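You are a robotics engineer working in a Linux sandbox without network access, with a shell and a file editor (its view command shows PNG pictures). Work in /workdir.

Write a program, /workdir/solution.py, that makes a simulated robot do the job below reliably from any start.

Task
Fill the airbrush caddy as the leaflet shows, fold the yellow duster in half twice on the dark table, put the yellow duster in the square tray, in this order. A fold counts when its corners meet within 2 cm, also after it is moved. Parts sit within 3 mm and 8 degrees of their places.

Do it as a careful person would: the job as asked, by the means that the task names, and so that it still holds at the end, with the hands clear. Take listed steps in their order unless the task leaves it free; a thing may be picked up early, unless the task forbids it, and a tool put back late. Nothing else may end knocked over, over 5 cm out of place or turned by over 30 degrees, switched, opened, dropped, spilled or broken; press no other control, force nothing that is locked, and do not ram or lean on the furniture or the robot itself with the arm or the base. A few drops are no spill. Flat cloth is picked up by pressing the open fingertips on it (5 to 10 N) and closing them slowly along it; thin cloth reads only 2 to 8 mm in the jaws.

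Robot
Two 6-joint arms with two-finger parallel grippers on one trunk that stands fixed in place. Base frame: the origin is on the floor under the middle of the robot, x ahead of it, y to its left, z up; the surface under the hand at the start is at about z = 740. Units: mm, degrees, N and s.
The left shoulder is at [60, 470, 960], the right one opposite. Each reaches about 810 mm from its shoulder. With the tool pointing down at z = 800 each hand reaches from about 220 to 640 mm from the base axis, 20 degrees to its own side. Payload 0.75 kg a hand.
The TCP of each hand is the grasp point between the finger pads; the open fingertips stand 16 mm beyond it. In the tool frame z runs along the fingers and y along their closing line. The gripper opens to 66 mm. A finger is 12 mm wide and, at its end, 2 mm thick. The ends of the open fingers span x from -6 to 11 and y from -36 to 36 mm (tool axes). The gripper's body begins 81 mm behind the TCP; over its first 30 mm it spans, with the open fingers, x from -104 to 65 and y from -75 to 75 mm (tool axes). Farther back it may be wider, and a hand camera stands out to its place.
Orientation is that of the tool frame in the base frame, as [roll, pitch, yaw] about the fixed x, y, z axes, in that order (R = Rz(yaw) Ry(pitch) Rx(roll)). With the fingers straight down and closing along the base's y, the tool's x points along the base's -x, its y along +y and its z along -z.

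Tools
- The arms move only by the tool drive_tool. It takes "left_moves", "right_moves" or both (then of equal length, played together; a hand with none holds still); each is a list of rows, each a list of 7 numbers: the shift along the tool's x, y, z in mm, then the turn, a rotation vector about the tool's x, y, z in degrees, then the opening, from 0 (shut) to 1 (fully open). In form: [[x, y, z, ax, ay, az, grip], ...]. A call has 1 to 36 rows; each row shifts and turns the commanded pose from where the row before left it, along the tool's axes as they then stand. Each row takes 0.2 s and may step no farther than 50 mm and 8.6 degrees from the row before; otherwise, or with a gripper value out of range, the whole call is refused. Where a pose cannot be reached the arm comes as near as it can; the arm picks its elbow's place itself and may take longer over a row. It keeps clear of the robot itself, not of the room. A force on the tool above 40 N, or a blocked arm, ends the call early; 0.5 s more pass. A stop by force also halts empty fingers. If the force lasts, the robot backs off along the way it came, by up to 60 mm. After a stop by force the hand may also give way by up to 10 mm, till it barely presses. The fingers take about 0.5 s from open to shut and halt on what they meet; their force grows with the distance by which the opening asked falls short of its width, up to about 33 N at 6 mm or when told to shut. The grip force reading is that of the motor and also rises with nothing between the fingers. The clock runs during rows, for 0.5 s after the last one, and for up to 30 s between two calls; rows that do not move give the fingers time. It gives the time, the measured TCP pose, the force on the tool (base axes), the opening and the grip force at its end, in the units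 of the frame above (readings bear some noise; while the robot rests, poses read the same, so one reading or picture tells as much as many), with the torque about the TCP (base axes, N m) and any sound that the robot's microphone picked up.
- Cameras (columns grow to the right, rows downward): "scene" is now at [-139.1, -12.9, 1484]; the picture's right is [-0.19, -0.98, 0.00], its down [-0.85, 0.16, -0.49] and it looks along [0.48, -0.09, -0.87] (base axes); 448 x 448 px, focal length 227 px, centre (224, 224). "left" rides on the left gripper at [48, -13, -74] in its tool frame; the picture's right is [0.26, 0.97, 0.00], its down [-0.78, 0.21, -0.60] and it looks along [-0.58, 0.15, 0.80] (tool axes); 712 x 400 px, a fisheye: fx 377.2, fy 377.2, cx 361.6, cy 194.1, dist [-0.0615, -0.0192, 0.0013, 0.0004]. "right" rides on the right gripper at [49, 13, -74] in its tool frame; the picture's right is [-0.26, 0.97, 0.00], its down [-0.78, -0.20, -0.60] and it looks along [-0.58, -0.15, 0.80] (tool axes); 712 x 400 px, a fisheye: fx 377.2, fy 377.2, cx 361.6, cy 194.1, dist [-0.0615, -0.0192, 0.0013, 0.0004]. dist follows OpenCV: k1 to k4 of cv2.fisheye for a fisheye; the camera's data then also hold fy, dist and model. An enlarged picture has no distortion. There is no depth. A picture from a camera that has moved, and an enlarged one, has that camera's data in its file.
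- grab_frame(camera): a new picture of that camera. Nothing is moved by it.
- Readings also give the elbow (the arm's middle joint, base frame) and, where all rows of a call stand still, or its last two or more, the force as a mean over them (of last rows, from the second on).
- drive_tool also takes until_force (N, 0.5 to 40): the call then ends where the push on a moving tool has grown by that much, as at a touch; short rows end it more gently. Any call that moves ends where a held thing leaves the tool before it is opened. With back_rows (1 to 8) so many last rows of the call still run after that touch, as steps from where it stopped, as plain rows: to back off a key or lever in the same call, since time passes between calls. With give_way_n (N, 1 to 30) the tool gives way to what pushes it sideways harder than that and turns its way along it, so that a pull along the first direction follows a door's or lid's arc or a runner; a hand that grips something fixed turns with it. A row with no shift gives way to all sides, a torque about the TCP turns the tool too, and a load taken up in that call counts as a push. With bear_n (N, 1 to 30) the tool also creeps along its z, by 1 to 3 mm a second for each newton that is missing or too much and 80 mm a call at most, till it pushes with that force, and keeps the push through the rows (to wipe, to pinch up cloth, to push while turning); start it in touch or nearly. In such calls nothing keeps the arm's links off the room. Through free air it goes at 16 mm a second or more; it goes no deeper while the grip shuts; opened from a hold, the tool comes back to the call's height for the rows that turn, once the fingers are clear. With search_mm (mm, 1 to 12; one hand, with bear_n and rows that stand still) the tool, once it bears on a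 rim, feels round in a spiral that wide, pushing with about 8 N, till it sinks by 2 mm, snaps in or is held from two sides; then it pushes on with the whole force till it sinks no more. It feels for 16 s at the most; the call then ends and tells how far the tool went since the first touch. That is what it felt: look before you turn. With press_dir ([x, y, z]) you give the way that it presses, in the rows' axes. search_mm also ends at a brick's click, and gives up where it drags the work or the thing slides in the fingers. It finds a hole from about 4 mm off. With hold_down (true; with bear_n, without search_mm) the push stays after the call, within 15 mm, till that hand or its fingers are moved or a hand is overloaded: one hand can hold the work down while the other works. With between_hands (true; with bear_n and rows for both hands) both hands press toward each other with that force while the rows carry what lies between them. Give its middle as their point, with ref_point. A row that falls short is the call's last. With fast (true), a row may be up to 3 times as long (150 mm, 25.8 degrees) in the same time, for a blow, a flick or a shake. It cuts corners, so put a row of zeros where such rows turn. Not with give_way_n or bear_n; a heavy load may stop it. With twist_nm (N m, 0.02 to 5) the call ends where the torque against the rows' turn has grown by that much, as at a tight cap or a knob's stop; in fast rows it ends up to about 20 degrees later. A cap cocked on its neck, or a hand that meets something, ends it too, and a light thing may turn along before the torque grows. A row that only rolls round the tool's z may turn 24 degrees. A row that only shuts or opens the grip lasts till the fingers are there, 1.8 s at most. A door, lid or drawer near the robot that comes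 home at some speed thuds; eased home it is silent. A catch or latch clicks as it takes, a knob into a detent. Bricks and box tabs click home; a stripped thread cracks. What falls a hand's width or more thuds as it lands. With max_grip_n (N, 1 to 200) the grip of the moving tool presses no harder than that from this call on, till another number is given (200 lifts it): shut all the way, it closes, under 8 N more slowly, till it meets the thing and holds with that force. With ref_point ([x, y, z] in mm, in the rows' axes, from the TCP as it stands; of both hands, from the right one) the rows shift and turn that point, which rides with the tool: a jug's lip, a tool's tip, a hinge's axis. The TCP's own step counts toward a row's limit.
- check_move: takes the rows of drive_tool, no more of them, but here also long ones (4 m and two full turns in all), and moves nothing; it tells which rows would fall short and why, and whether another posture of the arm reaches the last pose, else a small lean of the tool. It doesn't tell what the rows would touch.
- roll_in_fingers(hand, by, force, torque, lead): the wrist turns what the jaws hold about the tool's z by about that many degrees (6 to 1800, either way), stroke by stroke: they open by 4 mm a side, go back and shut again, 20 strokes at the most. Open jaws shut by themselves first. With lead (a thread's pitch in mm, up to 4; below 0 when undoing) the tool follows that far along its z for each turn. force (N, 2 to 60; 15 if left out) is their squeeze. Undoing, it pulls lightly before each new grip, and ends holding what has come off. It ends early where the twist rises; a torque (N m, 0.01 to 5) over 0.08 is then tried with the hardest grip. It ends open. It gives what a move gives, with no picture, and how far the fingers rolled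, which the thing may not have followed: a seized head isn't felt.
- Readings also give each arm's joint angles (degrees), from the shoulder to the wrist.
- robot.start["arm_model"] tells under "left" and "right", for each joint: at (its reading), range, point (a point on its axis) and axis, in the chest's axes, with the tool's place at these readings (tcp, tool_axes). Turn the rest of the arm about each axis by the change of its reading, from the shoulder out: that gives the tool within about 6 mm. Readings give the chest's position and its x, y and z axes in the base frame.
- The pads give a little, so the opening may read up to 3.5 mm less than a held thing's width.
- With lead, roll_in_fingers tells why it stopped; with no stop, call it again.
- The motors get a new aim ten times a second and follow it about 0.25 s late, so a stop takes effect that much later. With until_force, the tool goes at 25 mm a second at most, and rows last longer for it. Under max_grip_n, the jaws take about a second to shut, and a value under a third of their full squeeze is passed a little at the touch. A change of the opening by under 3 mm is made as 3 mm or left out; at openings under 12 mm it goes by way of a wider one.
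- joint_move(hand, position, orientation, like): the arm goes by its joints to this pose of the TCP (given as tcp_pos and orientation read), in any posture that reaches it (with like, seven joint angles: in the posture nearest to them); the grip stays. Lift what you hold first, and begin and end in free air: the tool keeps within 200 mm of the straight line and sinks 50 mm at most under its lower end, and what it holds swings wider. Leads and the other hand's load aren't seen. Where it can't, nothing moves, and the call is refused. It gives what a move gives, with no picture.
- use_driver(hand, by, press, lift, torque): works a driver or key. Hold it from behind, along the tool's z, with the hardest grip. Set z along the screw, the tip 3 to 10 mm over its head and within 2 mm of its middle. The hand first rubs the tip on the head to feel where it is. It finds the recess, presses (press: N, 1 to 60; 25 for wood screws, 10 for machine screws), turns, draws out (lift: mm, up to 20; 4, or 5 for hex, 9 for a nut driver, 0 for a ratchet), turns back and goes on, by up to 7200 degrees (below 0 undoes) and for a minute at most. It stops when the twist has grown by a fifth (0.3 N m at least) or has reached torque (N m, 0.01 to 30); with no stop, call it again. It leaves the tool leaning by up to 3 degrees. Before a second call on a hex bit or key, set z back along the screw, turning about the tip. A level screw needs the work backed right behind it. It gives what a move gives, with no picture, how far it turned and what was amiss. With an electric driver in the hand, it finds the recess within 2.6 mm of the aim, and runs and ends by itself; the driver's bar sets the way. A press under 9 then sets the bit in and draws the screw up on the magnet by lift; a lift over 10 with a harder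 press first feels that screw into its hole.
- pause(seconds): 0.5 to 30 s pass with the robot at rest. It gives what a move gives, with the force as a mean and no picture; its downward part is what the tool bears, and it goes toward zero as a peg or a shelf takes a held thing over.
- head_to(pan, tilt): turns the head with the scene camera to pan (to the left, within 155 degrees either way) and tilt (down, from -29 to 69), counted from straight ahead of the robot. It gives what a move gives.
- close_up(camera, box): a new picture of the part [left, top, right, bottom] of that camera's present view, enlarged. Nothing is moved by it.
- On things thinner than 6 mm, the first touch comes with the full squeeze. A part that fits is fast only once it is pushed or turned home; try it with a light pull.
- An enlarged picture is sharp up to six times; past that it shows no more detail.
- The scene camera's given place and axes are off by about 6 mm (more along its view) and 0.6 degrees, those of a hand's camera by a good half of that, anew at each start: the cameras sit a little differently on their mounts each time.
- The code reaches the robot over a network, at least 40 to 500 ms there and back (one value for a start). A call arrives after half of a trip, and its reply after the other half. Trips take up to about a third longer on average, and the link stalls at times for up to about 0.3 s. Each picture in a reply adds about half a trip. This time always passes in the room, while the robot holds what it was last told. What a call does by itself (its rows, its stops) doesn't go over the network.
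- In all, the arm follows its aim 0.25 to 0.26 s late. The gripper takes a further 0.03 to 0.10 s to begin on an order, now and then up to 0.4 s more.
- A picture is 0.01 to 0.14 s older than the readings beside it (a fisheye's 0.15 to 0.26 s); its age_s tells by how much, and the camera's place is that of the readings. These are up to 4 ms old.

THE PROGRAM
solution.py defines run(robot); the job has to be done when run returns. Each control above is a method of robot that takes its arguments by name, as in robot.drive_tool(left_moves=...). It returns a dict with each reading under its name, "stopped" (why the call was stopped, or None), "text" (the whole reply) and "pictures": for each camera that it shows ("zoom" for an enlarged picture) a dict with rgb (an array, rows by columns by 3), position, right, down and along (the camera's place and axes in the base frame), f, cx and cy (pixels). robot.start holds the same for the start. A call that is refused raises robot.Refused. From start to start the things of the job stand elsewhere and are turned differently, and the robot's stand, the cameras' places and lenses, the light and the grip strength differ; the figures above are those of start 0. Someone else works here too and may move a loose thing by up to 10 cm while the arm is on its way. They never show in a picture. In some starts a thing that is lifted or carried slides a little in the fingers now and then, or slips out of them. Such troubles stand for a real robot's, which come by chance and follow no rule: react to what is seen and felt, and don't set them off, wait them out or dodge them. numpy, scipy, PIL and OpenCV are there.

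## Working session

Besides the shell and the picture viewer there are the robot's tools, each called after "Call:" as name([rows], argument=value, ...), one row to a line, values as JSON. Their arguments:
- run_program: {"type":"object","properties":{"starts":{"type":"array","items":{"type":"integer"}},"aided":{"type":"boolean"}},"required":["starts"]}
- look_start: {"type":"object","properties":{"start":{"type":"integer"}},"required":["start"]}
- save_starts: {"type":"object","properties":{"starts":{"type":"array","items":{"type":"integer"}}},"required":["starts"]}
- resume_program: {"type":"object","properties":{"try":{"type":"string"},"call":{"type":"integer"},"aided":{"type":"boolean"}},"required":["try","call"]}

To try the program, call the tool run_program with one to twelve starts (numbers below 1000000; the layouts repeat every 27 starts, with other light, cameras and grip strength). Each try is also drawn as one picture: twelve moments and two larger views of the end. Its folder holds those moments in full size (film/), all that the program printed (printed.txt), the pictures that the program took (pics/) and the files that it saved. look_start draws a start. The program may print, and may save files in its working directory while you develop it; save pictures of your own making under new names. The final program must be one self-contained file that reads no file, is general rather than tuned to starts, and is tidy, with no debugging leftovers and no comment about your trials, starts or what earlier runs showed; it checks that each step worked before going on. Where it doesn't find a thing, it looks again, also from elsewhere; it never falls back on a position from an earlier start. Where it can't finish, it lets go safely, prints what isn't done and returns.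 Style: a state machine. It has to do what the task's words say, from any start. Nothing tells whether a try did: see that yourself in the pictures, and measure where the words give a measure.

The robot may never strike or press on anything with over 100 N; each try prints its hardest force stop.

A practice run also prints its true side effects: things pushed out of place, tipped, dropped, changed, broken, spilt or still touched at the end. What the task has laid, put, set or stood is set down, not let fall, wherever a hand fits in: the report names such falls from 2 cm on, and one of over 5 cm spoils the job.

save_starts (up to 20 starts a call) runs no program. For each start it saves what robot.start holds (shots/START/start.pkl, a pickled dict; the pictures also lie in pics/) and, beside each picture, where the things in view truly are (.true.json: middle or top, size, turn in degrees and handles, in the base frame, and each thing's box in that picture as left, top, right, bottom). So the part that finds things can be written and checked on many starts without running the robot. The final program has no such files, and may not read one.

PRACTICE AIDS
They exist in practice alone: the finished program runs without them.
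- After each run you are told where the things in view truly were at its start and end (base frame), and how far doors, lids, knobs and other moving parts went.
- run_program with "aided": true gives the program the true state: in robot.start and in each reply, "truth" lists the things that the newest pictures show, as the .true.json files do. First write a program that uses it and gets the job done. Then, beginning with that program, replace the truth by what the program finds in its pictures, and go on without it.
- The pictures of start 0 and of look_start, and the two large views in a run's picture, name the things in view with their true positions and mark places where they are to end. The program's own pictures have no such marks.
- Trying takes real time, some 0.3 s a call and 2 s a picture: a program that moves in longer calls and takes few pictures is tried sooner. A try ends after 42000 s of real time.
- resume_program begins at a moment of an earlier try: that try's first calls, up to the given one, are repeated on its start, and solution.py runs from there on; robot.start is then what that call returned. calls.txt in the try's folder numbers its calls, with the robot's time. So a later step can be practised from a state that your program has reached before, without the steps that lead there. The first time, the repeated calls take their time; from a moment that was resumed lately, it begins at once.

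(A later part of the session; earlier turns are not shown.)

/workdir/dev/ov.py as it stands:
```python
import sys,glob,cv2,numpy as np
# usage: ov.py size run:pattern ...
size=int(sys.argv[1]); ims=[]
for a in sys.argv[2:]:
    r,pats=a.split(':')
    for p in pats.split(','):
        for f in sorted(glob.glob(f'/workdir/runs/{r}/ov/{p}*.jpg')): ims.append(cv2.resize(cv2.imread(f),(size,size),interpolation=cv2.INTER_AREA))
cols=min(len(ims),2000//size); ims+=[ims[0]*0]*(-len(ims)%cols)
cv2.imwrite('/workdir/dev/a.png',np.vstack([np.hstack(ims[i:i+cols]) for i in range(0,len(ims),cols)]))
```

Call:
run_program(starts=[39,66,93,120,147,174], aided=true)

```text
start 39: the program ran to its end; ended at 311 s after 177 calls; force stops 0; side effects: none; picture: runs/015_start39/film.png
truly, at the start (base frame, mm): airbrush middle [317.0, 280.0, 756.0], turned -90.0 degrees; red paint bottle middle [391.0, 379.0, 781.0], turned 141.0 degrees; yellow paint bottle middle [347.0, 387.0, 781.0], turned -83.0 degrees; blue paint bottle middle [443.0, 371.0, 781.0], turned -36.0 degrees; green paint bottle middle [380.0, 314.0, 781.0], turned -179.0 degrees; cleaner bottle middle [317.0, 162.0, 784.0], turned -107.0 degrees; large colour cup middle [392.0, 258.0, 765.0], turned 36.0 degrees; small colour cup middle [474.0, 15.0, 754.0], turned -45.0 degrees; moisture trap middle [485.0, 67.0, 763.0], turned 167.0 degrees; brass hose coupler middle [261.0, 223.0, 755.0], turned -148.0 degrees; nozzle pot middle [349.0, 429.0, 764.0], turned -155.0 degrees; yellow duster middle [422.0, -23.0, 741.0], its own corners [[555.0, -160.0, 741.0], [559.0, 101.0, 741.0], [296.0, 108.0, 741.0], [292.0, -153.0, 741.0]], 100% lying open; dark table top [499.0, 0.0, 740.0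], turned -90.0 degrees; square tray top [421.0, -295.0, 744.0], turned 90.0 degrees; airbrush project board middle [461.0, 290.0, 745.0], turned -90.0 degrees; airbrush caddy middle [552.0, 290.0, 760.0], turned -90.0 degrees
truly, at the end (base frame, mm): airbrush middle [317.0, 280.0, 756.0], turned -90.0 degrees; red paint bottle middle [391.0, 379.0, 781.0], turned 141.0 degrees; yellow paint bottle middle [347.0, 387.0, 781.0], turned -83.0 degrees; blue paint bottle middle [443.0, 371.0, 781.0], turned -36.0 degrees; green paint bottle middle [380.0, 314.0, 781.0], turned -179.0 degrees; cleaner bottle middle [317.0, 162.0, 784.0], turned -107.0 degrees; large colour cup middle [392.0, 258.0, 765.0], turned 36.0 degrees; small colour cup middle [554.0, 344.0, 772.0], turned -35.0 degrees; moisture trap middle [555.0, 305.0, 781.0], turned -63.0 degrees; brass hose coupler middle [261.0, 223.0, 755.0], turned -148.0 degrees; nozzle pot middle [349.0, 429.0, 764.0], turned -155.0 degrees; yellow duster middle [418.0, -270.0, 756.0], its own corners [[464.0, -252.0, 747.0], [476.0, -246.0, 751.0], [406.0, -143.0, 762.0], [384.0, -179.0, 749.0]], 31% lying open; dark table top [499.0, 0.0, 740.0], turned -90.0 degrees; square tray top [421.0, -295.0, 744.0], turned 90.0 degrees; square tray middle [421.0, -295.0, 751.0], turned -90.0 degrees; airbrush project board middle [461.0, 290.0, 745.0], turned -90.0 degrees
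Not done: the airbrush is not in the caddy; the large colour cup is not in the caddy; the needle oil bottle is not in the caddy; the nozzle pot is not in the caddy; the brass hose coupler is not in the caddy; the cleaner bottle is not in the caddy; the green paint bottle is not in the caddy; the blue paint bottle is not in the caddy; the yellow paint bottle is not in the caddy; the red paint bottle is not in the caddy

start 66: the program crashed; ended at 222 s after 115 calls; force stops 0; side effects: duster is still touched; picture: runs/015_start66/film.png
truly, at the start (base frame, mm): airbrush middle [317.0, 280.0, 756.0], turned -90.0 degrees; red paint bottle middle [391.0, 379.0, 781.0], turned 141.0 degrees; yellow paint bottle middle [347.0, 387.0, 781.0], turned -83.0 degrees; blue paint bottle middle [443.0, 371.0, 781.0], turned -36.0 degrees; green paint bottle middle [380.0, 314.0, 781.0], turned -179.0 degrees; cleaner bottle middle [317.0, 162.0, 784.0], turned -107.0 degrees; large colour cup middle [392.0, 258.0, 765.0], turned 36.0 degrees; small colour cup middle [474.0, 15.0, 754.0], turned -45.0 degrees; moisture trap middle [485.0, 67.0, 763.0], turned 167.0 degrees; brass hose coupler middle [261.0, 223.0, 755.0], turned -148.0 degrees; nozzle pot middle [349.0, 429.0, 764.0], turned -155.0 degrees; needle oil bottle middle [526.0, 453.0, 761.0], turned -162.0 degrees; yellow duster middle [422.0, -23.0, 741.0], its own corners [[555.0, -160.0, 741.0], [559.0, 101.0, 741.0], [296.0, 108.0, 741.0], [292.0, -153.0, 741.0]], 100% lying open; dark table top [499.0, 0.0, 740.0], turned -90.0 degrees; square tray top [421.0, -295.0, 744.0], turned 90.0 degrees; airbrush project board middle [461.0, 290.0, 745.0], turned -90.0 degrees
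truly, at the end (base frame, mm): airbrush middle [317.0, 280.0, 756.0], turned -90.0 degrees; red paint bottle middle [391.0, 379.0, 781.0], turned 141.0 degrees; yellow paint bottle middle [347.0, 387.0, 781.0], turned -83.0 degrees; blue paint bottle middle [443.0, 371.0, 781.0], turned -36.0 degrees; green paint bottle middle [380.0, 314.0, 781.0], turned -179.0 degrees; cleaner bottle middle [317.0, 162.0, 784.0], turned -107.0 degrees; large colour cup middle [392.0, 258.0, 765.0], turned 36.0 degrees; small colour cup middle [556.0, 345.0, 772.0], turned -42.0 degrees; moisture trap middle [556.0, 305.0, 781.0], turned -83.0 degrees; brass hose coupler middle [261.0, 223.0, 755.0], turned -148.0 degrees; nozzle pot middle [349.0, 429.0, 764.0], turned -155.0 degrees; needle oil bottle middle [526.0, 453.0, 761.0], turned -162.0 degrees; yellow duster middle [416.0, -20.0, 743.0], its own corners [[530.0, -157.0, 741.0], [538.0, 104.0, 741.0], [305.0, 111.0, 741.0], [303.0, -149.0, 741.0]], 92% lying open; dark table top [499.0, 0.0, 740.0], turned -90.0 degrees; square tray top [421.0, -295.0, 744.0], turned 90.0 degrees; square tray middle [421.0, -295.0, 751.0], turned -90.0 degrees
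Not done: the airbrush is not in the caddy; the large colour cup is not in the caddy; the needle oil bottle is not in the caddy; the nozzle pot is not in the caddy; the brass hose coupler is not in the caddy; the cleaner bottle is not in the caddy; the green paint bottle is not in the caddy; the blue paint bottle is not in the caddy; the yellow paint bottle is not in the caddy; the red paint bottle is not in the caddy
Traceback (most recent call last):
  File "solution.py", line 2374, in run
    cloth_all(clear_duster(robot))
    ~~~~~~~~~^^^^^^^^^^^^^^^^^^^^^
  File "solution.py", line 2355, in cloth_all
    fold_near(job); cloth_look(job, 'half'); save_job(job, 'half'); wall('half')
    ~~~~~~~~~^^^^^
  File "solution.py", line 2048, in fold_near
    pinch.close()
    ~~~~~~~~~~~^^
  File "solution.py", line 1996, in close
    raise Trouble('the pinch is empty')
<run_path>.Trouble: the pinch is empty

start 93: the program crashed; ended at 252 s after 126 calls; force stops 0; side effects: duster is still touched; picture: runs/015_start93/film.png
truly, at the start (base frame, mm): airbrush middle [317.0, 280.0, 756.0], turned -90.0 degrees; red paint bottle middle [391.0, 379.0, 781.0], turned 141.0 degrees; yellow paint bottle middle [347.0, 387.0, 781.0], turned -83.0 degrees; blue paint bottle middle [443.0, 371.0, 781.0], turned -36.0 degrees; green paint bottle middle [380.0, 314.0, 781.0], turned -179.0 degrees; cleaner bottle middle [317.0, 162.0, 784.0], turned -107.0 degrees; large colour cup middle [392.0, 258.0, 765.0], turned 36.0 degrees; small colour cup middle [474.0, 15.0, 754.0], turned -45.0 degrees; moisture trap middle [485.0, 67.0, 763.0], turned 167.0 degrees; brass hose coupler middle [261.0, 223.0, 755.0], turned -148.0 degrees; nozzle pot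 middle [349.0, 429.0, 764.0], turned -155.0 degrees; needle oil bottle middle [526.0, 453.0, 761.0], turned -162.0 degrees; yellow duster middle [422.0, -23.0, 741.0], its own corners [[555.0, -160.0, 741.0], [559.0, 101.0, 741.0], [296.0, 108.0, 741.0], [292.0, -153.0, 741.0]], 100% lying open; dark table top [499.0, 0.0, 740.0], turned -90.0 degrees; square tray top [421.0, -295.0, 744.0], turned 90.0 degrees; airbrush project board middle [461.0, 290.0, 745.0], turned -90.0 degrees
truly, at the end (base frame, mm): airbrush middle [317.0, 280.0, 756.0], turned -90.0 degrees; red paint bottle middle [391.0, 379.0, 781.0], turned 141.0 degrees; yellow paint bottle middle [347.0, 387.0, 781.0], turned -83.0 degrees; blue paint bottle middle [443.0, 371.0, 781.0], turned -36.0 degrees; green paint bottle middle [380.0, 314.0, 781.0], turned -179.0 degrees; cleaner bottle middle [317.0, 162.0, 784.0], turned -107.0 degrees; large colour cup middle [392.0, 258.0, 765.0], turned 36.0 degrees; small colour cup middle [554.0, 345.0, 772.0], turned -36.0 degrees; moisture trap middle [555.0, 305.0, 781.0], turned -74.0 degrees; brass hose coupler middle [261.0, 223.0, 755.0], turned -148.0 degrees; nozzle pot middle [349.0, 429.0, 764.0], turned -155.0 degrees; needle oil bottle middle [526.0, 453.0, 761.0], turned -162.0 degrees; yellow duster middle [459.0, -25.0, 813.0], its own corners [[458.0, -162.0, 760.0], [473.0, 97.0, 752.0], [453.0, 104.0, 746.0], [427.0, -152.0, 761.0]], 16% lying open; dark table top [499.0, 0.0, 740.0], turned -90.0 degrees; square tray top [421.0, -295.0, 744.0], turned 90.0 degrees; caddy leaflet middle [641.0, -89.0, 885.0], turned -90.0 degrees
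Not done: the airbrush is not in the caddy; the large colour cup is not in the caddy; the needle oil bottle is not in the caddy; the nozzle pot is not in the caddy; the brass hose coupler is not in the caddy; the cleaner bottle is not in the caddy; the green paint bottle is not in the caddy; the blue paint bottle is not in the caddy; the yellow paint bottle is not in the caddy; the red paint bottle is not in the caddy
Traceback (most recent call last):
  File "solution.py", line 2374, in run
    cloth_all(clear_duster(robot))
    ~~~~~~~~~^^^^^^^^^^^^^^^^^^^^^
  File "solution.py", line 2355, in cloth_all
    fold_near(job); cloth_look(job, 'half'); save_job(job, 'half'); wall('half')
    ~~~~~~~~~^^^^^
  File "solution.py", line 2053, in fold_near
    pinch.lay(ends, hang)
    ~~~~~~~~~^^^^^^^^^^^^
  File "solution.py", line 2029, in lay
    self.through({arm: [self.tool(arm, end - self.ahead * (hang - 20) + Z * (hang - 15), P['lean']),
    ~~~~~~~~~~~~^^^^^^^^^^^^^^^^^^^^^^^^^^^^^^^^^^^^^^^^^^^^^^^^^^^^^^^^^^^^^^^^^^^^^^^^^^^^^^^^^^^^
  File "solution.py", line 2009, in through
    routes[arm] = arm.route(np.array(poses) @ inverse(tip))
                  ~~~~~~~~~^^^^^^^^^^^^^^^^^^^^^^^^^^^^^^^^
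  File "solution.py", line 1258, in route
    raise Trouble('a pose is out of reach')
<run_path>.Trouble: a pose is out of reach

start 120: the program crashed; ended at 231 s after 117 calls; force stops 0; side effects: duster is still touched; picture: runs/015_start120/film.png
truly, at the start (base frame, mm): airbrush middle [317.0, 280.0, 756.0], turned -90.0 degrees; red paint bottle middle [391.0, 379.0, 781.0], turned 141.0 degrees; yellow paint bottle middle [347.0, 387.0, 781.0], turned -83.0 degrees; blue paint bottle middle [443.0, 371.0, 781.0], turned -36.0 degrees; green paint bottle middle [380.0, 314.0, 781.0], turned -179.0 degrees; cleaner bottle middle [317.0, 162.0, 784.0], turned -107.0 degrees; large colour cup middle [392.0, 258.0, 765.0], turned 36.0 degrees; small colour cup middle [474.0, 15.0, 754.0], turned -45.0 degrees; moisture trap middle [485.0, 67.0, 763.0], turned 167.0 degrees; brass hose coupler middle [261.0, 223.0, 755.0], turned -148.0 degrees; nozzle pot middle [349.0, 429.0, 764.0], turned -155.0 degrees; needle oil bottle middle [526.0, 453.0, 761.0], turned -162.0 degrees; yellow duster middle [422.0, -23.0, 741.0], its own corners [[555.0, -160.0, 741.0], [559.0, 101.0, 741.0], [296.0, 108.0, 741.0], [292.0, -153.0, 741.0]], 100% lying open; dark table top [499.0, 0.0, 740.0], turned -90.0 degrees; square tray top [421.0, -295.0, 744.0], turned 90.0 degrees; airbrush project board middle [461.0, 290.0, 745.0], turned -90.0 degrees
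truly, at the end (base frame, mm): airbrush middle [317.0, 280.0, 756.0], turned -90.0 degrees; red paint bottle middle [391.0, 379.0, 781.0], turned 141.0 degrees; yellow paint bottle middle [347.0, 387.0, 781.0], turned -83.0 degrees; blue paint bottle middle [443.0, 371.0, 781.0], turned -36.0 degrees; green paint bottle middle [380.0, 314.0, 781.0], turned -179.0 degrees; cleaner bottle middle [317.0, 162.0, 784.0], turned -107.0 degrees; large colour cup middle [392.0, 258.0, 765.0], turned 36.0 degrees; small colour cup middle [555.0, 346.0, 772.0], turned -32.0 degrees; moisture trap middle [556.0, 305.0, 781.0], turned -74.0 degrees; brass hose coupler middle [261.0, 223.0, 755.0], turned -148.0 degrees; nozzle pot middle [349.0, 429.0, 764.0], turned -155.0 degrees; needle oil bottle middle [526.0, 453.0, 761.0], turned -162.0 degrees; yellow duster middle [463.0, -24.0, 808.0], its own corners [[467.0, -157.0, 742.0], [469.0, 102.0, 743.0], [466.0, 94.0, 741.0], [457.0, -154.0, 750.0]], 11% lying open; dark table top [499.0, 0.0, 740.0], turned -90.0 degrees; square tray top [421.0, -295.0, 744.0], turned 90.0 degrees; caddy leaflet middle [641.0, -89.0, 885.0], turned -90.0 degrees
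Not done: the airbrush is not in the caddy; the large colour cup is not in the caddy; the needle oil bottle is not in the caddy; the nozzle pot is not in the caddy; the brass hose coupler is not in the caddy; the cleaner bottle is not in the caddy; the green paint bottle is not in the caddy; the blue paint bottle is not in the caddy; the yellow paint bottle is not in the caddy; the red paint bottle is not in the caddy
Traceback (most recent call last):
  File "solution.py", line 2374, in run
    cloth_all(clear_duster(robot))
    ~~~~~~~~~^^^^^^^^^^^^^^^^^^^^^
  File "solution.py", line 2355, in cloth_all
    fold_near(job); cloth_look(job, 'half'); save_job(job, 'half'); wall('half')
    ~~~~~~~~~^^^^^
  File "solution.py", line 2053, in fold_near
    pinch.lay(ends, hang)
    ~~~~~~~~~^^^^^^^^^^^^
  File "solution.py", line 2029, in lay
    self.through({arm: [self.tool(arm, end - self.ahead * (hang - 20) + Z * (hang - 15), P['lean']),
    ~~~~~~~~~~~~^^^^^^^^^^^^^^^^^^^^^^^^^^^^^^^^^^^^^^^^^^^^^^^^^^^^^^^^^^^^^^^^^^^^^^^^^^^^^^^^^^^^
  File "solution.py", line 2009, in through
    routes[arm] = arm.route(np.array(poses) @ inverse(tip))
                  ~~~~~~~~~^^^^^^^^^^^^^^^^^^^^^^^^^^^^^^^^
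  File "solution.py", line 1258, in route
    raise Trouble('a pose is out of reach')
<run_path>.Trouble: a pose is out of reach

start 147: the program crashed; ended at 204 s after 112 calls; force stops 0; side effects: none; picture: runs/015_start147/film.png
truly, at the start (base frame, mm): airbrush middle [317.0, 280.0, 756.0], turned -90.0 degrees; red paint bottle middle [391.0, 379.0, 781.0], turned 141.0 degrees; yellow paint bottle middle [347.0, 387.0, 781.0], turned -83.0 degrees; blue paint bottle middle [443.0, 371.0, 781.0], turned -36.0 degrees; green paint bottle middle [380.0, 314.0, 781.0], turned -179.0 degrees; cleaner bottle middle [317.0, 162.0, 784.0], turned -107.0 degrees; large colour cup middle [392.0, 258.0, 765.0], turned 36.0 degrees; small colour cup middle [474.0, 15.0, 754.0], turned -45.0 degrees; moisture trap middle [485.0, 67.0, 763.0], turned 167.0 degrees; brass hose coupler middle [261.0, 223.0, 755.0], turned -148.0 degrees; nozzle pot middle [349.0, 429.0, 764.0], turned -155.0 degrees; needle oil bottle middle [526.0, 453.0, 761.0], turned -162.0 degrees; yellow duster middle [422.0, -23.0, 741.0], its own corners [[555.0, -160.0, 741.0], [559.0, 101.0, 741.0], [296.0, 108.0, 741.0], [292.0, -153.0, 741.0]], 100% lying open; dark table top [499.0, 0.0, 740.0], turned -90.0 degrees; square tray top [421.0, -295.0, 744.0], turned 90.0 degrees; airbrush project board middle [461.0, 290.0, 745.0], turned -90.0 degrees
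truly, at the end (base frame, mm): airbrush middle [317.0, 280.0, 756.0], turned -90.0 degrees; red paint bottle middle [391.0, 379.0, 781.0], turned 141.0 degrees; yellow paint bottle middle [347.0, 387.0, 781.0], turned -83.0 degrees; blue paint bottle middle [443.0, 371.0, 781.0], turned -36.0 degrees; green paint bottle middle [380.0, 314.0, 781.0], turned -179.0 degrees; cleaner bottle middle [317.0, 162.0, 784.0], turned -107.0 degrees; large colour cup middle [392.0, 258.0, 765.0], turned 36.0 degrees; small colour cup middle [556.0, 345.0, 772.0], turned -35.0 degrees; moisture trap middle [556.0, 305.0, 781.0], turned -74.0 degrees; brass hose coupler middle [261.0, 223.0, 755.0], turned -148.0 degrees; nozzle pot middle [349.0, 429.0, 764.0], turned -155.0 degrees; needle oil bottle middle [526.0, 453.0, 761.0], turned -162.0 degrees; yellow duster middle [428.0, -23.0, 741.0], its own corners [[556.0, -164.0, 741.0], [567.0, 97.0, 741.0], [309.0, 112.0, 741.0], [296.0, -148.0, 741.0]], 100% lying open; dark table top [499.0, 0.0, 740.0], turned -90.0 degrees; square tray top [421.0, -295.0, 744.0], turned 90.0 degrees; square tray middle [421.0, -295.0, 751.0], turned -90.0 degrees
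Not done: the airbrush is not in the caddy; the large colour cup is not in the caddy; the needle oil bottle is not in the caddy; the nozzle pot is not in the caddy; the brass hose coupler is not in the caddy; the cleaner bottle is not in the caddy; the green paint bottle is not in the caddy; the blue paint bottle is not in the caddy; the yellow paint bottle is not in the caddy; the red paint bottle is not in the caddy
Traceback (most recent call last):
  File "solution.py", line 2374, in run
    cloth_all(clear_duster(robot))
    ~~~~~~~~~^^^^^^^^^^^^^^^^^^^^^
  File "solution.py", line 2355, in cloth_all
    fold_near(job); cloth_look(job, 'half'); save_job(job, 'half'); wall('half')
    ~~~~~~~~~^^^^^
  File "solution.py", line 2048, in fold_near
    pinch.close()
    ~~~~~~~~~~~^^
  File "solution.py", line 1996, in close
    raise Trouble('the pinch is empty')
<run_path>.Trouble: the pinch is empty

start 174: the program ran to its end; ended at 332 s after 177 calls; force stops 0; side effects: none; picture: runs/015_start174/film.png
truly, at the start (base frame, mm): airbrush middle [317.0, 280.0, 756.0], turned -90.0 degrees; red paint bottle middle [391.0, 379.0, 781.0], turned 141.0 degrees; yellow paint bottle middle [347.0, 387.0, 781.0], turned -83.0 degrees; blue paint bottle middle [443.0, 371.0, 781.0], turned -36.0 degrees; green paint bottle middle [380.0, 314.0, 781.0], turned -179.0 degrees; cleaner bottle middle [317.0, 162.0, 784.0], turned -107.0 degrees; large colour cup middle [392.0, 258.0, 765.0], turned 36.0 degrees; small colour cup middle [474.0, 15.0, 754.0], turned -45.0 degrees; moisture trap middle [485.0, 67.0, 763.0], turned 167.0 degrees; brass hose coupler middle [261.0, 223.0, 755.0], turned -148.0 degrees; nozzle pot middle [349.0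, 429.0, 764.0], turned -155.0 degrees; needle oil bottle middle [527.0, 453.0, 761.0], turned -162.0 degrees; yellow duster middle [422.0, -24.0, 741.0], its own corners [[555.0, -160.0, 741.0], [559.0, 100.0, 741.0], [296.0, 107.0, 741.0], [292.0, -153.0, 741.0]], 100% lying open; dark table top [500.0, 0.0, 740.0], turned -90.0 degrees; square tray top [421.0, -295.0, 744.0], turned 90.0 degrees; caddy leaflet middle [641.0, -89.0, 885.0], turned -90.0 degrees
truly, at the end (base frame, mm): airbrush middle [317.0, 280.0, 756.0], turned -90.0 degrees; red paint bottle middle [391.0, 379.0, 781.0], turned 141.0 degrees; yellow paint bottle middle [347.0, 387.0, 781.0], turned -83.0 degrees; blue paint bottle middle [443.0, 371.0, 781.0], turned -36.0 degrees; green paint bottle middle [380.0, 314.0, 781.0], turned -179.0 degrees; cleaner bottle middle [317.0, 162.0, 784.0], turned -107.0 degrees; large colour cup middle [392.0, 258.0, 765.0], turned 36.0 degrees; small colour cup middle [556.0, 345.0, 772.0], turned -35.0 degrees; moisture trap middle [555.0, 305.0, 781.0], turned -82.0 degrees; brass hose coupler middle [261.0, 223.0, 755.0], turned -148.0 degrees; nozzle pot middle [349.0, 429.0, 764.0], turned -155.0 degrees; needle oil bottle middle [527.0, 453.0, 761.0], turned -162.0 degrees; yellow duster middle [417.0, -331.0, 757.0], its own corners [[469.0, -291.0, 745.0], [482.0, -316.0, 746.0], [472.0, -212.0, 768.0], [439.0, -413.0, 765.0]], 25% lying open; dark table top [500.0, 0.0, 740.0], turned -90.0 degrees; square tray top [421.0, -316.0, 744.0], turned 90.0 degrees; square tray middle [421.0, -316.0, 751.0], turned -90.0 degrees
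Not done: the airbrush is not in the caddy; the large colour cup is not in the caddy; the needle oil bottle is not in the caddy; the nozzle pot is not in the caddy; the brass hose coupler is not in the caddy; the cleaner bottle is not in the caddy; the green paint bottle is not in the caddy; the blue paint bottle is not in the caddy; the yellow paint bottle is not in the caddy; the red paint bottle is not in the caddy
```

```bash
cd /workdir; for s in 39 66 93 120 147 174; do echo == $s; grep -E "WALL|TROUBLE|STOPPED" runs/015_start$s/notes.txt | cut -c1-150 | tr '\n' ';'; echo; sed -n '/TRUTH flat/,$p' runs/015_start$s/notes.txt | grep -E "TRUTH|press|closed|through" | cut -c1-200; done; cd dev; python ov.py 400 015_start39:*_c_
```

```text
== 39
[0 0s] WALL start 15:26:45;[86 164s] WALL cloth 15:35:34;[127 230s] WALL half 15:42:14;[150 270s] WALL quarter 15:47:20;[177 309s] WALL end 15:52:32;
[94 171s] TRUTH flat [[555, -160, 741], [559, 101, 741], [296, 108, 741], [292, -153, 741]] 1.0 742.0 pairs 263.09 263.09 all 372.7
[104 195s] press [431.    72.86 738.7    1.8    0.2    9.3 ] [ 428.28 -132.    739.84   -3.3    -2.9     9.3 ]
[105 200s] closed [430.52  71.83 738.79   0.9    0.9    9.2    2.1   23.3 ] [ 426.67 -129.83  739.73    0.4     0.3    10.      2.1    31.  ]
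[106 202s] through [-2.16  0.97 -5.97  2.1 ] [-2.49 -0.31 -5.08  2.1 ]
[109 202s] TRUTH eased [[521, -165, 741], [540, 95, 741], [325, 114, 741], [297, -143, 741]] 0.87 762.0 pairs 225.08 215.84 all 340.96
[110 206s] through [-2.8  -0.76 -0.37  2.1 ] [-2.21  0.72 -0.15  2.1 ]
[111 206s] TRUTH risen [[459, -165, 772], [481, 92, 756], [451, 110, 774], [449, -145, 761]] 0.15 883.0 pairs 24.92 39.34 all 275.12
[112 211s] through [ 1.8  -2.57  1.86  2.1 ] [1.58 2.58 1.67 2.1 ]
[113 211s] TRUTH laid [[418, -160, 741], [435, 100, 741], [403, 118, 741], [422, -141, 741]] 0.49 759.0 pairs 19.42 36.72 all 278.4
[117 215s] through [-1.77  1.42 -3.56 22.1 ] [-0.09 -1.5  -1.96 22.1 ]
[126 230s] TRUTH half [[417, -159, 741], [436, 101, 741], [404, 119, 742], [420, -140, 741]] 0.51 765.0 pairs 19.24 36.73 all 278.31
[130 240s] press [370.97 -26.93 741.4    3.     3.6   14.1 ]
[131 245s] closed [370.06 -26.99 741.2    1.5    3.    13.2    2.4   31.  ]
[132 247s] through [ -2.54  -3.52 -10.29   2.2 ]
[134 247s] TRUTH eased [[387, -150, 741], [440, 80, 741], [412, 104, 742], [391, -134, 741]] 0.44 783.0 pairs 16.49 36.89 all 255.23
[135 251s] through [-1.81 -2.22 -2.73  2.2 ]
[136 251s] TRUTH risen [[395, 2, 741], [413, 49, 741], [393, 57, 742], [359, 17, 742]] 0.13 877.0 pairs 39.01 21.56 all 62.78
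[137 256s] through [ 0.68 -0.46 -2.43  2.2 ]
[138 256s] TRUTH laid [[360, -90, 740], [424, 14, 741], [377, 47, 741], [337, -54, 741]] 0.28 777.0 pairs 42.73 57.43 all 138.05
[141 265s] through [ 0.68 -3.62 -7.42 22.3 ]
[149 270s] TRUTH quarter [[361, -89, 741], [422, 14, 741], [373, 48, 741], [336, -55, 741]] 0.3 766.0 pairs 42.2 59.64 all 137.52
[156 283s] press [ 369.06 -104.49  741.63   -3.5    -4.8    16.8 ]
[157 286s] closed [ 370.41 -102.29  740.81    0.9    -0.6    11.1     1.9    31.  ]
[158 288s] through [-3.07 -3.7  -6.73  1.8 ]
[160 288s] TRUTH eased [[361, -92, 741], [426, -4, 741], [367, 43, 741], [336, -61, 741]] 0.29 774.0 pairs 39.82 75.43 all 135.13
[161 294s] through [ 0.73  0.2  -4.52  1.8 ]
[162 294s] TRUTH over tray [[472, -222, 778], [477, -187, 780], [365, -76, 741], [392, -194, 742]] 0.16 908.0 pairs 92.09 162.44 all 184.75
[163 296s] through [1.28 0.37 1.03 1.8 ]
[164 301s] through [2.89 0.76 1.25 1.8 ]
[165 301s] TRUTH laid [[464, -253, 747], [474, -246, 752], [407, -144, 766], [384, -180, 749]] 0.3 774.0 pairs 108.32 122.84 all 124.46
[168 305s] through [-0.96 -0.98 -2.32 21.8 ]
[176 309s] TRUTH stowed [[464, -252, 747], [476, -246, 751], [406, -143, 762], [384, -179, 749]] 0.31 774.0 pairs 108.32 125.02 all 125.02
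== 66
[0 0s] WALL start 15:26:44;[65 134s] STOPPED stopped in row 4 (left hand): it sank and bears again, or is held from two sides; the commanded pose is now the measured one;[95 188s] WALL cloth 15:36:57;[111 219s] STOPPED stopped in row 9 (right hand): the held thing left the tool; the commanded pose is now the measured one;
[103 194s] TRUTH flat [[555, -160, 741], [559, 101, 741], [296, 108, 741], [292, -153, 741]] 1.0 742.0 pairs 263.09 263.09 all 372.7
[110 216s] press [421.7   94.5  739.51  -2.2    1.3    8.9 ] [ 424.52 -109.33  739.48   -0.7    -1.7    10.6 ]
[111 219s] closed [421.5   92.25 739.7    1.4   -1.5    3.1    3.4    1.2 ] [ 422.78 -107.26  739.87   -1.4    -0.7     3.3     1.7     0.1 ]
[112 221s] through [-3.06  2.56 -6.06  2.3 ] [-1.87 -1.65 -5.68  0.  ]
[115 221s] TRUTH eased [[530, -157, 741], [538, 104, 741], [305, 111, 741], [303, -149, 741]] 0.92 761.0 pairs 227.14 233.11 all 349.93
== 93
[0 0s] WALL start 15:26:45;[25 62s] TROUBLE fill the fingers do not get round the moisture trap;[105 211s] WALL cloth 15:38:12;
[113 218s] TRUTH flat [[555, -160, 741], [559, 101, 741], [296, 108, 741], [292, -153, 741]] 1.0 742.0 pairs 263.09 263.09 all 372.7
[119 237s] press [426.86  87.57 738.8   -2.3    3.6   11.  ] [ 423.56 -140.82  739.97   -0.4     0.     12.3 ]
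[120 245s] closed [427.22  86.37 738.89  -3.4    3.1    9.2    2.3   15.5 ] [ 424.46 -140.8   739.67   -0.7    -0.5    12.4     2.3    19.6 ]
[121 247s] through [ -9.56   3.52 -11.31   2.3 ] [-0.4   0.87 -4.81  2.3 ]
[124 247s] TRUTH eased [[529, -157, 741], [533, 103, 741], [299, 105, 741], [306, -155, 741]] 0.91 759.0 pairs 223.01 234.01 all 348.63
[125 252s] through [-3.32 -0.13 -6.8   2.3 ] [-1.35 -0.34 -5.87  2.3 ]
[126 252s] TRUTH risen [[457, -162, 760], [472, 97, 752], [453, 104, 746], [427, -152, 761]] 0.16 878.0 pairs 31.64 21.12 all 266.4
== 120
[0 0s] WALL start 15:26:44;[64 136s] STOPPED stopped in row 4 (left hand): it sank and bears again, or is held from two sides; the commanded pose is now the measured one;[94 187s] WALL cloth 15:36:48;
[102 194s] TRUTH flat [[555, -160, 741], [559, 101, 741], [296, 108, 741], [292, -153, 741]] 1.0 742.0 pairs 263.09 263.09 all 372.7
[110 216s] press [425.52  53.91 738.69  -3.4    4.1    9.5 ] [ 422.43 -108.53  740.06    5.3     4.7    10.4 ]
[111 224s] closed [423.74  52.2  738.29   0.5    0.7   12.     2.    17.5 ] [ 419.95 -107.47  739.76   -1.6    -2.1    11.4     2.     16.  ]
[112 226s] through [-3.63  2.28 -9.46  2.  ] [-2.37 -0.15 -5.21  2.  ]
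[115 226s] TRUTH eased [[541, -156, 741], [540, 104, 741], [309, 106, 741], [308, -154, 741]] 0.92 764.0 pairs 233.01 231.01 all 349.95
[116 231s] through [-2.28 -1.75 -7.34  2.  ] [-2.62  0.34 -4.56  2.  ]
[117 231s] TRUTH risen [[470, -157, 742], [469, 102, 743], [466, 94, 741], [459, -154, 750]] 0.11 874.0 pairs 13.93 8.77 all 259.0
== 147
[0 0s] WALL start 15:26:44;[91 170s] WALL cloth 15:35:17;[108 202s] STOPPED stopped in row 6 (right hand): the held thing left the tool; the commanded pose is now the measured one;
[99 177s] TRUTH flat [[555, -160, 741], [559, 101, 741], [296, 108, 741], [292, -153, 741]] 1.0 742.0 pairs 263.09 263.09 all 372.7
[107 199s] press [434.27  77.7  738.78  -0.9    1.     9.9 ] [ 428.26 -124.58  739.74    0.3     0.4    11.5 ]
[108 202s] closed [434.5   77.17 739.18   2.5   -2.7    2.7    9.     0.  ] [ 426.46 -123.91  739.94   -1.8    -2.      2.4    12.4     0.1 ]
[109 204s] through [-1.81  1.37 -7.06  0.  ] [-1.57 -2.17 -5.4   0.  ]
[112 204s] TRUTH eased [[556, -164, 741], [567, 97, 741], [309, 112, 741], [296, -148, 741]] 1.0 743.0 pairs 260.49 258.44 all 370.38
== 174
[0 0s] WALL start 15:26:45;[87 171s] WALL cloth 15:35:20;[126 244s] WALL half 15:42:38;[150 285s] WALL quarter 15:47:01;[177 329s] WALL end 15:52:40;
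[95 179s] TRUTH flat [[555, -160, 741], [559, 100, 741], [296, 107, 741], [292, -153, 741]] 1.0 742.0 pairs 263.09 263.09 all 371.98
[103 202s] press [422.28  89.07 739.55   0.4   -2.     7.3 ] [ 420.15 -115.89  739.6    -1.2    -0.5     5.3 ]
[104 207s] closed [422.    88.37 739.56  -0.4   -1.3    8.6    2.    33.2 ] [ 419.82 -115.45  739.62   -0.4     0.6     7.5     1.6    33.1 ]
[105 208s] through [-1.7  -0.97 -3.01  2.  ] [-2.33 -0.64 -4.01  1.2 ]
[108 208s] TRUTH eased [[535, -161, 741], [540, 100, 741], [312, 113, 741], [297, -147, 741]] 0.93 765.0 pairs 238.41 228.37 all 353.28
[109 213s] through [-3.9  -1.59 -0.65  2.  ] [-1.1   0.69 -0.35  1.2 ]
[110 213s] TRUTH risen [[485, -167, 769], [494, 92, 755], [490, 104, 754], [485, -144, 745]] 0.15 884.0 pairs 33.24 12.69 all 271.46
[111 219s] through [ 0.19 -2.44  1.17  2.  ] [3.95 2.91 3.43 1.2 ]
[112 219s] TRUTH laid [[428, -159, 741], [436, 101, 742], [431, 113, 741], [435, -147, 741]] 0.52 760.0 pairs 13.89 13.04 all 272.02
[116 229s] through [-0.9   0.61 -0.69 21.8 ] [-1.2  -1.06 -0.9  22.2 ]
[125 244s] TRUTH half [[431, -159, 741], [435, 101, 743], [430, 112, 741], [434, -147, 741]] 0.53 755.0 pairs 12.37 12.25 all 271.0
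[130 257s] press [366.54 -10.74 740.85   3.2    2.5    8.6 ]
[131 262s] closed [365.54 -10.67 740.95   1.2   -0.2    6.9    2.    33.  ]
[132 264s] through [ -3.47  -3.96 -10.48   2.  ]
[134 264s] TRUTH eased [[434, -151, 743], [436, 78, 742], [425, 104, 741], [435, -152, 741]] 0.5 766.0 pairs 2.45 28.25 all 256.2
[135 269s] through [-0.89 -2.56  1.53  2.  ]
[136 269s] TRUTH risen [[417, 29, 742], [432, 57, 767], [423, 128, 741], [421, -91, 741]] 0.25 880.0 pairs 120.07 76.14 all 219.01
[137 274s] through [-1.65  1.98 -2.48  2.  ]
[138 274s] TRUTH laid [[409, 21, 741], [434, 7, 757], [408, 105, 751], [411, -108, 747]] 0.25 776.0 pairs 129.15 101.57 all 213.06
[141 279s] through [-3.35 -2.77 -6.32 21.8 ]
[149 285s] TRUTH quarter [[405, 5, 741], [429, -1, 746], [398, 98, 747], [413, -119, 742]] 0.26 777.0 pairs 124.26 103.74 all 217.58
[156 299s] press [ 386.6  -105.24  741.17   -1.3    -2.4     9.9 ]
[157 302s] closed [ 386.02 -102.53  741.67   -0.6     0.3    11.1     2.7    20.3 ]
[158 305s] through [-1.82 -2.21 -8.15  2.3 ]
[160 305s] TRUTH eased [[410, -4, 741], [437, -17, 744], [406, 90, 746], [406, -114, 759]] 0.25 776.0 pairs 111.53 111.42 all 204.41
[161 311s] through [-0.65  0.48 -7.37  2.3 ]
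[162 311s] TRUTH over tray [[458, -149, 843], [474, -130, 873], [446, -127, 757], [436, -148, 974]] 0.1 974.0 pairs 132.84 119.37 all 218.24
[163 313s] through [-0.37  0.85 -3.4   2.3 ]
[164 320s] through [0.65 5.38 2.18 2.3 ]
[165 320s] TRUTH laid [[469, -270, 745], [479, -297, 746], [471, -189, 765], [437, -388, 767]] 0.24 781.0 pairs 124.23 109.95 all 201.89
[168 325s] through [-1.84  2.03 -4.83 21.8 ]
[176 329s] TRUTH stowed [[469, -291, 745], [482, -316, 746], [472, -212, 768], [439, -413, 765]] 0.25 782.0 pairs 127.22 106.77 all 203.71
```

View /workdir/dev/a.png

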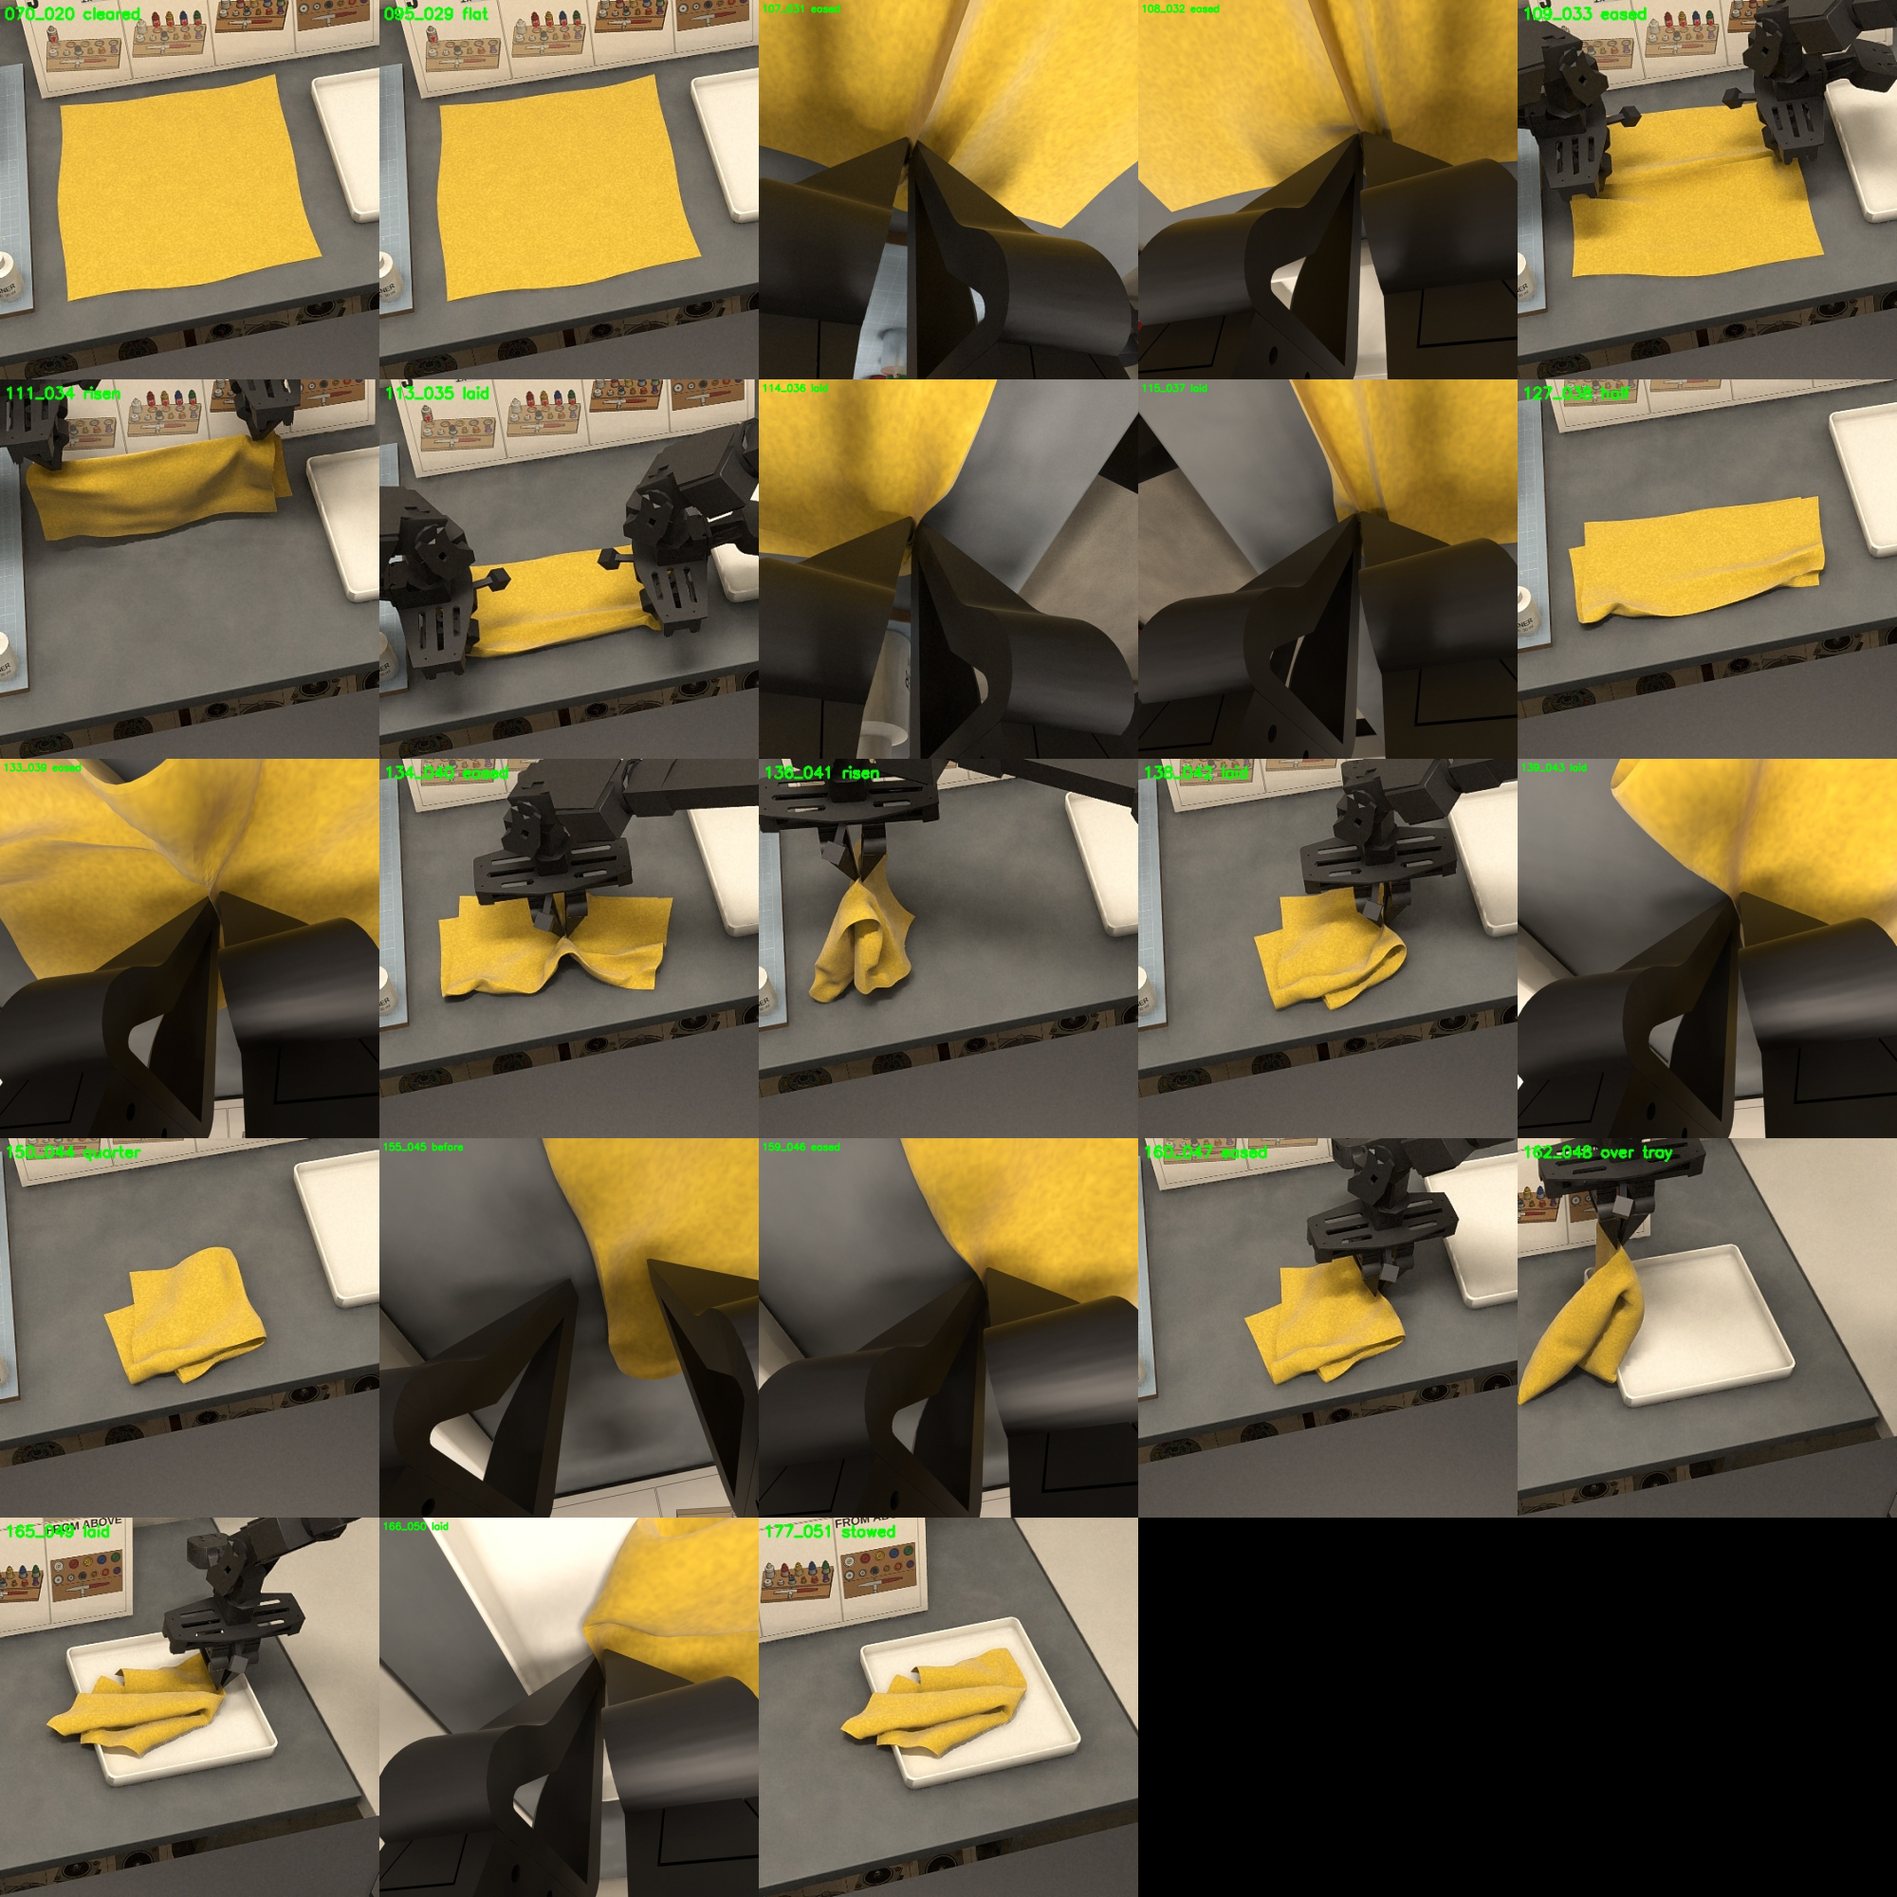

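```bash
cd /workdir; for s in 39 66 93 120 147 174; do echo == $s; sed -n '/TRUTH flat/,$p' runs/015_start$s/notes.txt | grep -E "approach|cloth|press" | head -4| cut -c1-150; grep "search duster" runs/015_start$s/notes.txt; done; cd dev; python ov.py 400 015_start174:1[01]*_c_,12*_c_,13[0-7]*_c_ 015_start120:1[1]*_c_  015_start93:12*_c_eased,12*_c_risen
```

```text
== 39
[94 171s] cloth [ 295.64 -157.35  557.35 -165.36  562.37   92.34  301.66  101.36] 66711.0 True
[99 183s] approach left [431.28  74.44 740.  ] [431.7   73.8  745.71] [-0.03 -1.    0.   -1.    0.03  0.   -0.   -0.   -1.  ] [ 46.85  49.41  69.69  -
[103 193s] approach right [ 427.5  -130.43  740.  ] [ 428.17 -133.13  746.14] [ 0.03  1.   -0.    1.   -0.03 -0.   -0.   -0.   -1.  ] [ 43.44  43.79  
[104 195s] press [431.    72.86 738.7    1.8    0.2    9.3 ] [ 428.28 -132.    739.84   -3.3    -2.9     9.3 ]
[72 131s]   search duster [ 2.14  1.02  0.34  0.06 -0.07 -0.05] 0.99 182
[74 135s]   search duster [ 3.22  1.04  0.97 -0.08  0.03 -0.02] 0.99 138
[84 160s]   search duster [0.59 1.78 2.49 0.12 0.   0.01] 0.95 171
[86 164s]   search duster [ 1.   -0.83  0.97  0.08  0.39  0.17] 0.99 134
== 66
[103 194s] cloth [ 292.65 -139.35  554.35 -143.35  554.36  115.34  292.65  118.35] 66788.5 True
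[106 205s] approach left [423.21  94.51 740.  ] [423.01  94.24 748.4 ] [-0.01 -1.   -0.   -1.    0.01 -0.    0.    0.   -1.  ] [ 46.63  48.82  70.45  
[109 214s] approach right [ 423.93 -109.56  740.  ] [ 423.86 -109.85  748.02] [ 0.01  1.    0.    1.   -0.01 -0.   -0.    0.   -1.  ] [ 43.87  43.98  
[110 216s] press [421.7   94.5  739.51  -2.2    1.3    8.9 ] [ 424.52 -109.33  739.48   -0.7    -1.7    10.6 ]
[81 154s]   search duster [ 0.43 -1.84  0.36 -0.08 -0.11 -0.03] 0.97 176
[83 157s]   search duster [ 1.24 -0.91  0.59 -0.07  0.09  0.06] 0.99 137
[93 183s]   search duster [-3.17 -1.65  2.67 -0.06  0.19  0.08] 0.97 167
[95 188s]   search duster [ 0.14 -2.48  1.19  0.29  0.39  0.23] 0.98 133
== 93
[113 218s] cloth [ 291.64 -155.34  553.35 -165.36  559.37   93.34  298.66  103.36] 66677.5 True
[116 227s] approach left [428.6   87.54 740.  ] [429.13  87.03 748.49] [-0.04 -1.    0.   -1.    0.04  0.   -0.   -0.   -1.  ] [ 45.82  47.51  72.95  
[118 234s] approach right [ 423.25 -140.69  740.  ] [ 423.58 -140.5   747.07] [ 0.04  1.   -0.    1.   -0.04  0.    0.   -0.   -1.  ] [ 42.66  42.81  
[119 237s] press [426.86  87.57 738.8   -2.3    3.6   11.  ] [ 423.56 -140.82  739.97   -0.4     0.     12.3 ]
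[91 178s]   search duster [ 0.63  1.17  0.38 -0.11 -0.16 -0.01] 0.95 174
[93 182s]   search duster [ 2.26  1.35  0.95 -0.16  0.16  0.05] 0.98 134
[103 207s]   search duster [ 0.42  0.35  2.1  -0.03 -0.09 -0.03] 0.96 171
[105 211s]   search duster [ 1.84 -0.74  0.67 -0.06 -0.12  0.02] 0.97 137
== 120
[102 194s] cloth [ 289.64 -155.35  551.35 -164.36  557.37   93.33  295.66  103.36] 66760.5 True
[107 206s] approach left [424.99  56.39 740.  ] [426.34  54.67 748.4 ] [-0.03 -1.    0.01 -1.    0.03 -0.    0.   -0.01 -1.  ] [ 48.29  51.96  63.98  
[109 214s] approach right [ 422.36 -108.48  740.  ] [ 422.2  -109.07  747.44] [ 0.04  1.    0.    1.   -0.04 -0.   -0.    0.   -1.  ] [ 45.3   46.34  
[110 216s] press [425.52  53.91 738.69  -3.4    4.1    9.5 ] [ 422.43 -108.53  740.06    5.3     4.7    10.4 ]
[80 154s]   search duster [ 1.02  0.67  0.69 -0.19 -0.1  -0.15] 0.97 172
[82 157s]   search duster [ 1.79  0.5   0.82 -0.1   0.09 -0.06] 0.99 136
[92 183s]   search duster [-0.    0.73  3.11  0.06  0.11  0.  ] 0.98 174
[94 187s]   search duster [ 1.47 -0.87  0.96  0.05  0.21  0.07] 0.98 137
== 147
[99 177s] cloth [ 296.64 -152.34  558.35 -162.36  564.37   95.33  302.66  105.36] 66716.0 True
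[102 186s] approach left [432.68  78.49 740.  ] [432.85  77.81 748.41] [-0.04 -1.    0.   -1.    0.04  0.   -0.   -0.   -1.  ] [ 46.82  49.22  69.54  
[106 197s] approach right [ 428.7 -125.7  740. ] [ 429.03 -124.78  748.25] [ 0.04  1.    0.    1.   -0.04 -0.   -0.    0.   -1.  ] [ 43.86  44.09  80.
[107 199s] press [434.27  77.7  738.78  -0.9    1.     9.9 ] [ 428.26 -124.58  739.74    0.3     0.4    11.5 ]
[77 137s]   search duster [-0.55  0.99  1.   -0.14 -0.03 -0.14] 0.95 171
[79 141s]   search duster [ 1.01  0.93  0.89 -0.11  0.01 -0.03] 0.99 135
[89 166s]   search duster [-1.58  0.64  2.36 -0.01  0.05  0.07] 0.98 172
[91 170s]   search duster [ 1.12 -0.86  0.44 -0.02 -0.03  0.09] 0.98 137
== 174
[95 179s] cloth [ 287.64 -144.35  549.35 -152.36  553.37  106.34  291.65  113.36] 66765.5 True
[100 192s] approach left [421.87  87.55 740.  ] [421.18  88.76 744.86] [-0.02 -1.   -0.   -1.    0.02  0.   -0.    0.   -1.  ] [ 46.56  49.36  70.16  
[102 200s] approach right [ 419.4  -116.64  740.  ] [ 418.97 -116.91  748.8 ] [ 0.03  1.    0.    1.   -0.03 -0.   -0.    0.   -1.  ] [ 43.92  43.97  
[103 202s] press [422.28  89.07 739.55   0.4   -2.     7.3 ] [ 420.15 -115.89  739.6    -1.2    -0.5     5.3 ]
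[73 137s]   search duster [-0.97 -0.5   0.64 -0.04  0.04 -0.1 ] 0.94 181
[75 141s]   search duster [ 0.93  0.3   0.59 -0.02  0.07  0.11] 0.98 140
[85 167s]   search duster [-1.56 -1.42  2.14 -0.13  0.09  0.11] 0.98 173
[87 171s]   search duster [ 0.35 -1.48  0.49  0.07  0.09  0.15] 0.99 135
```

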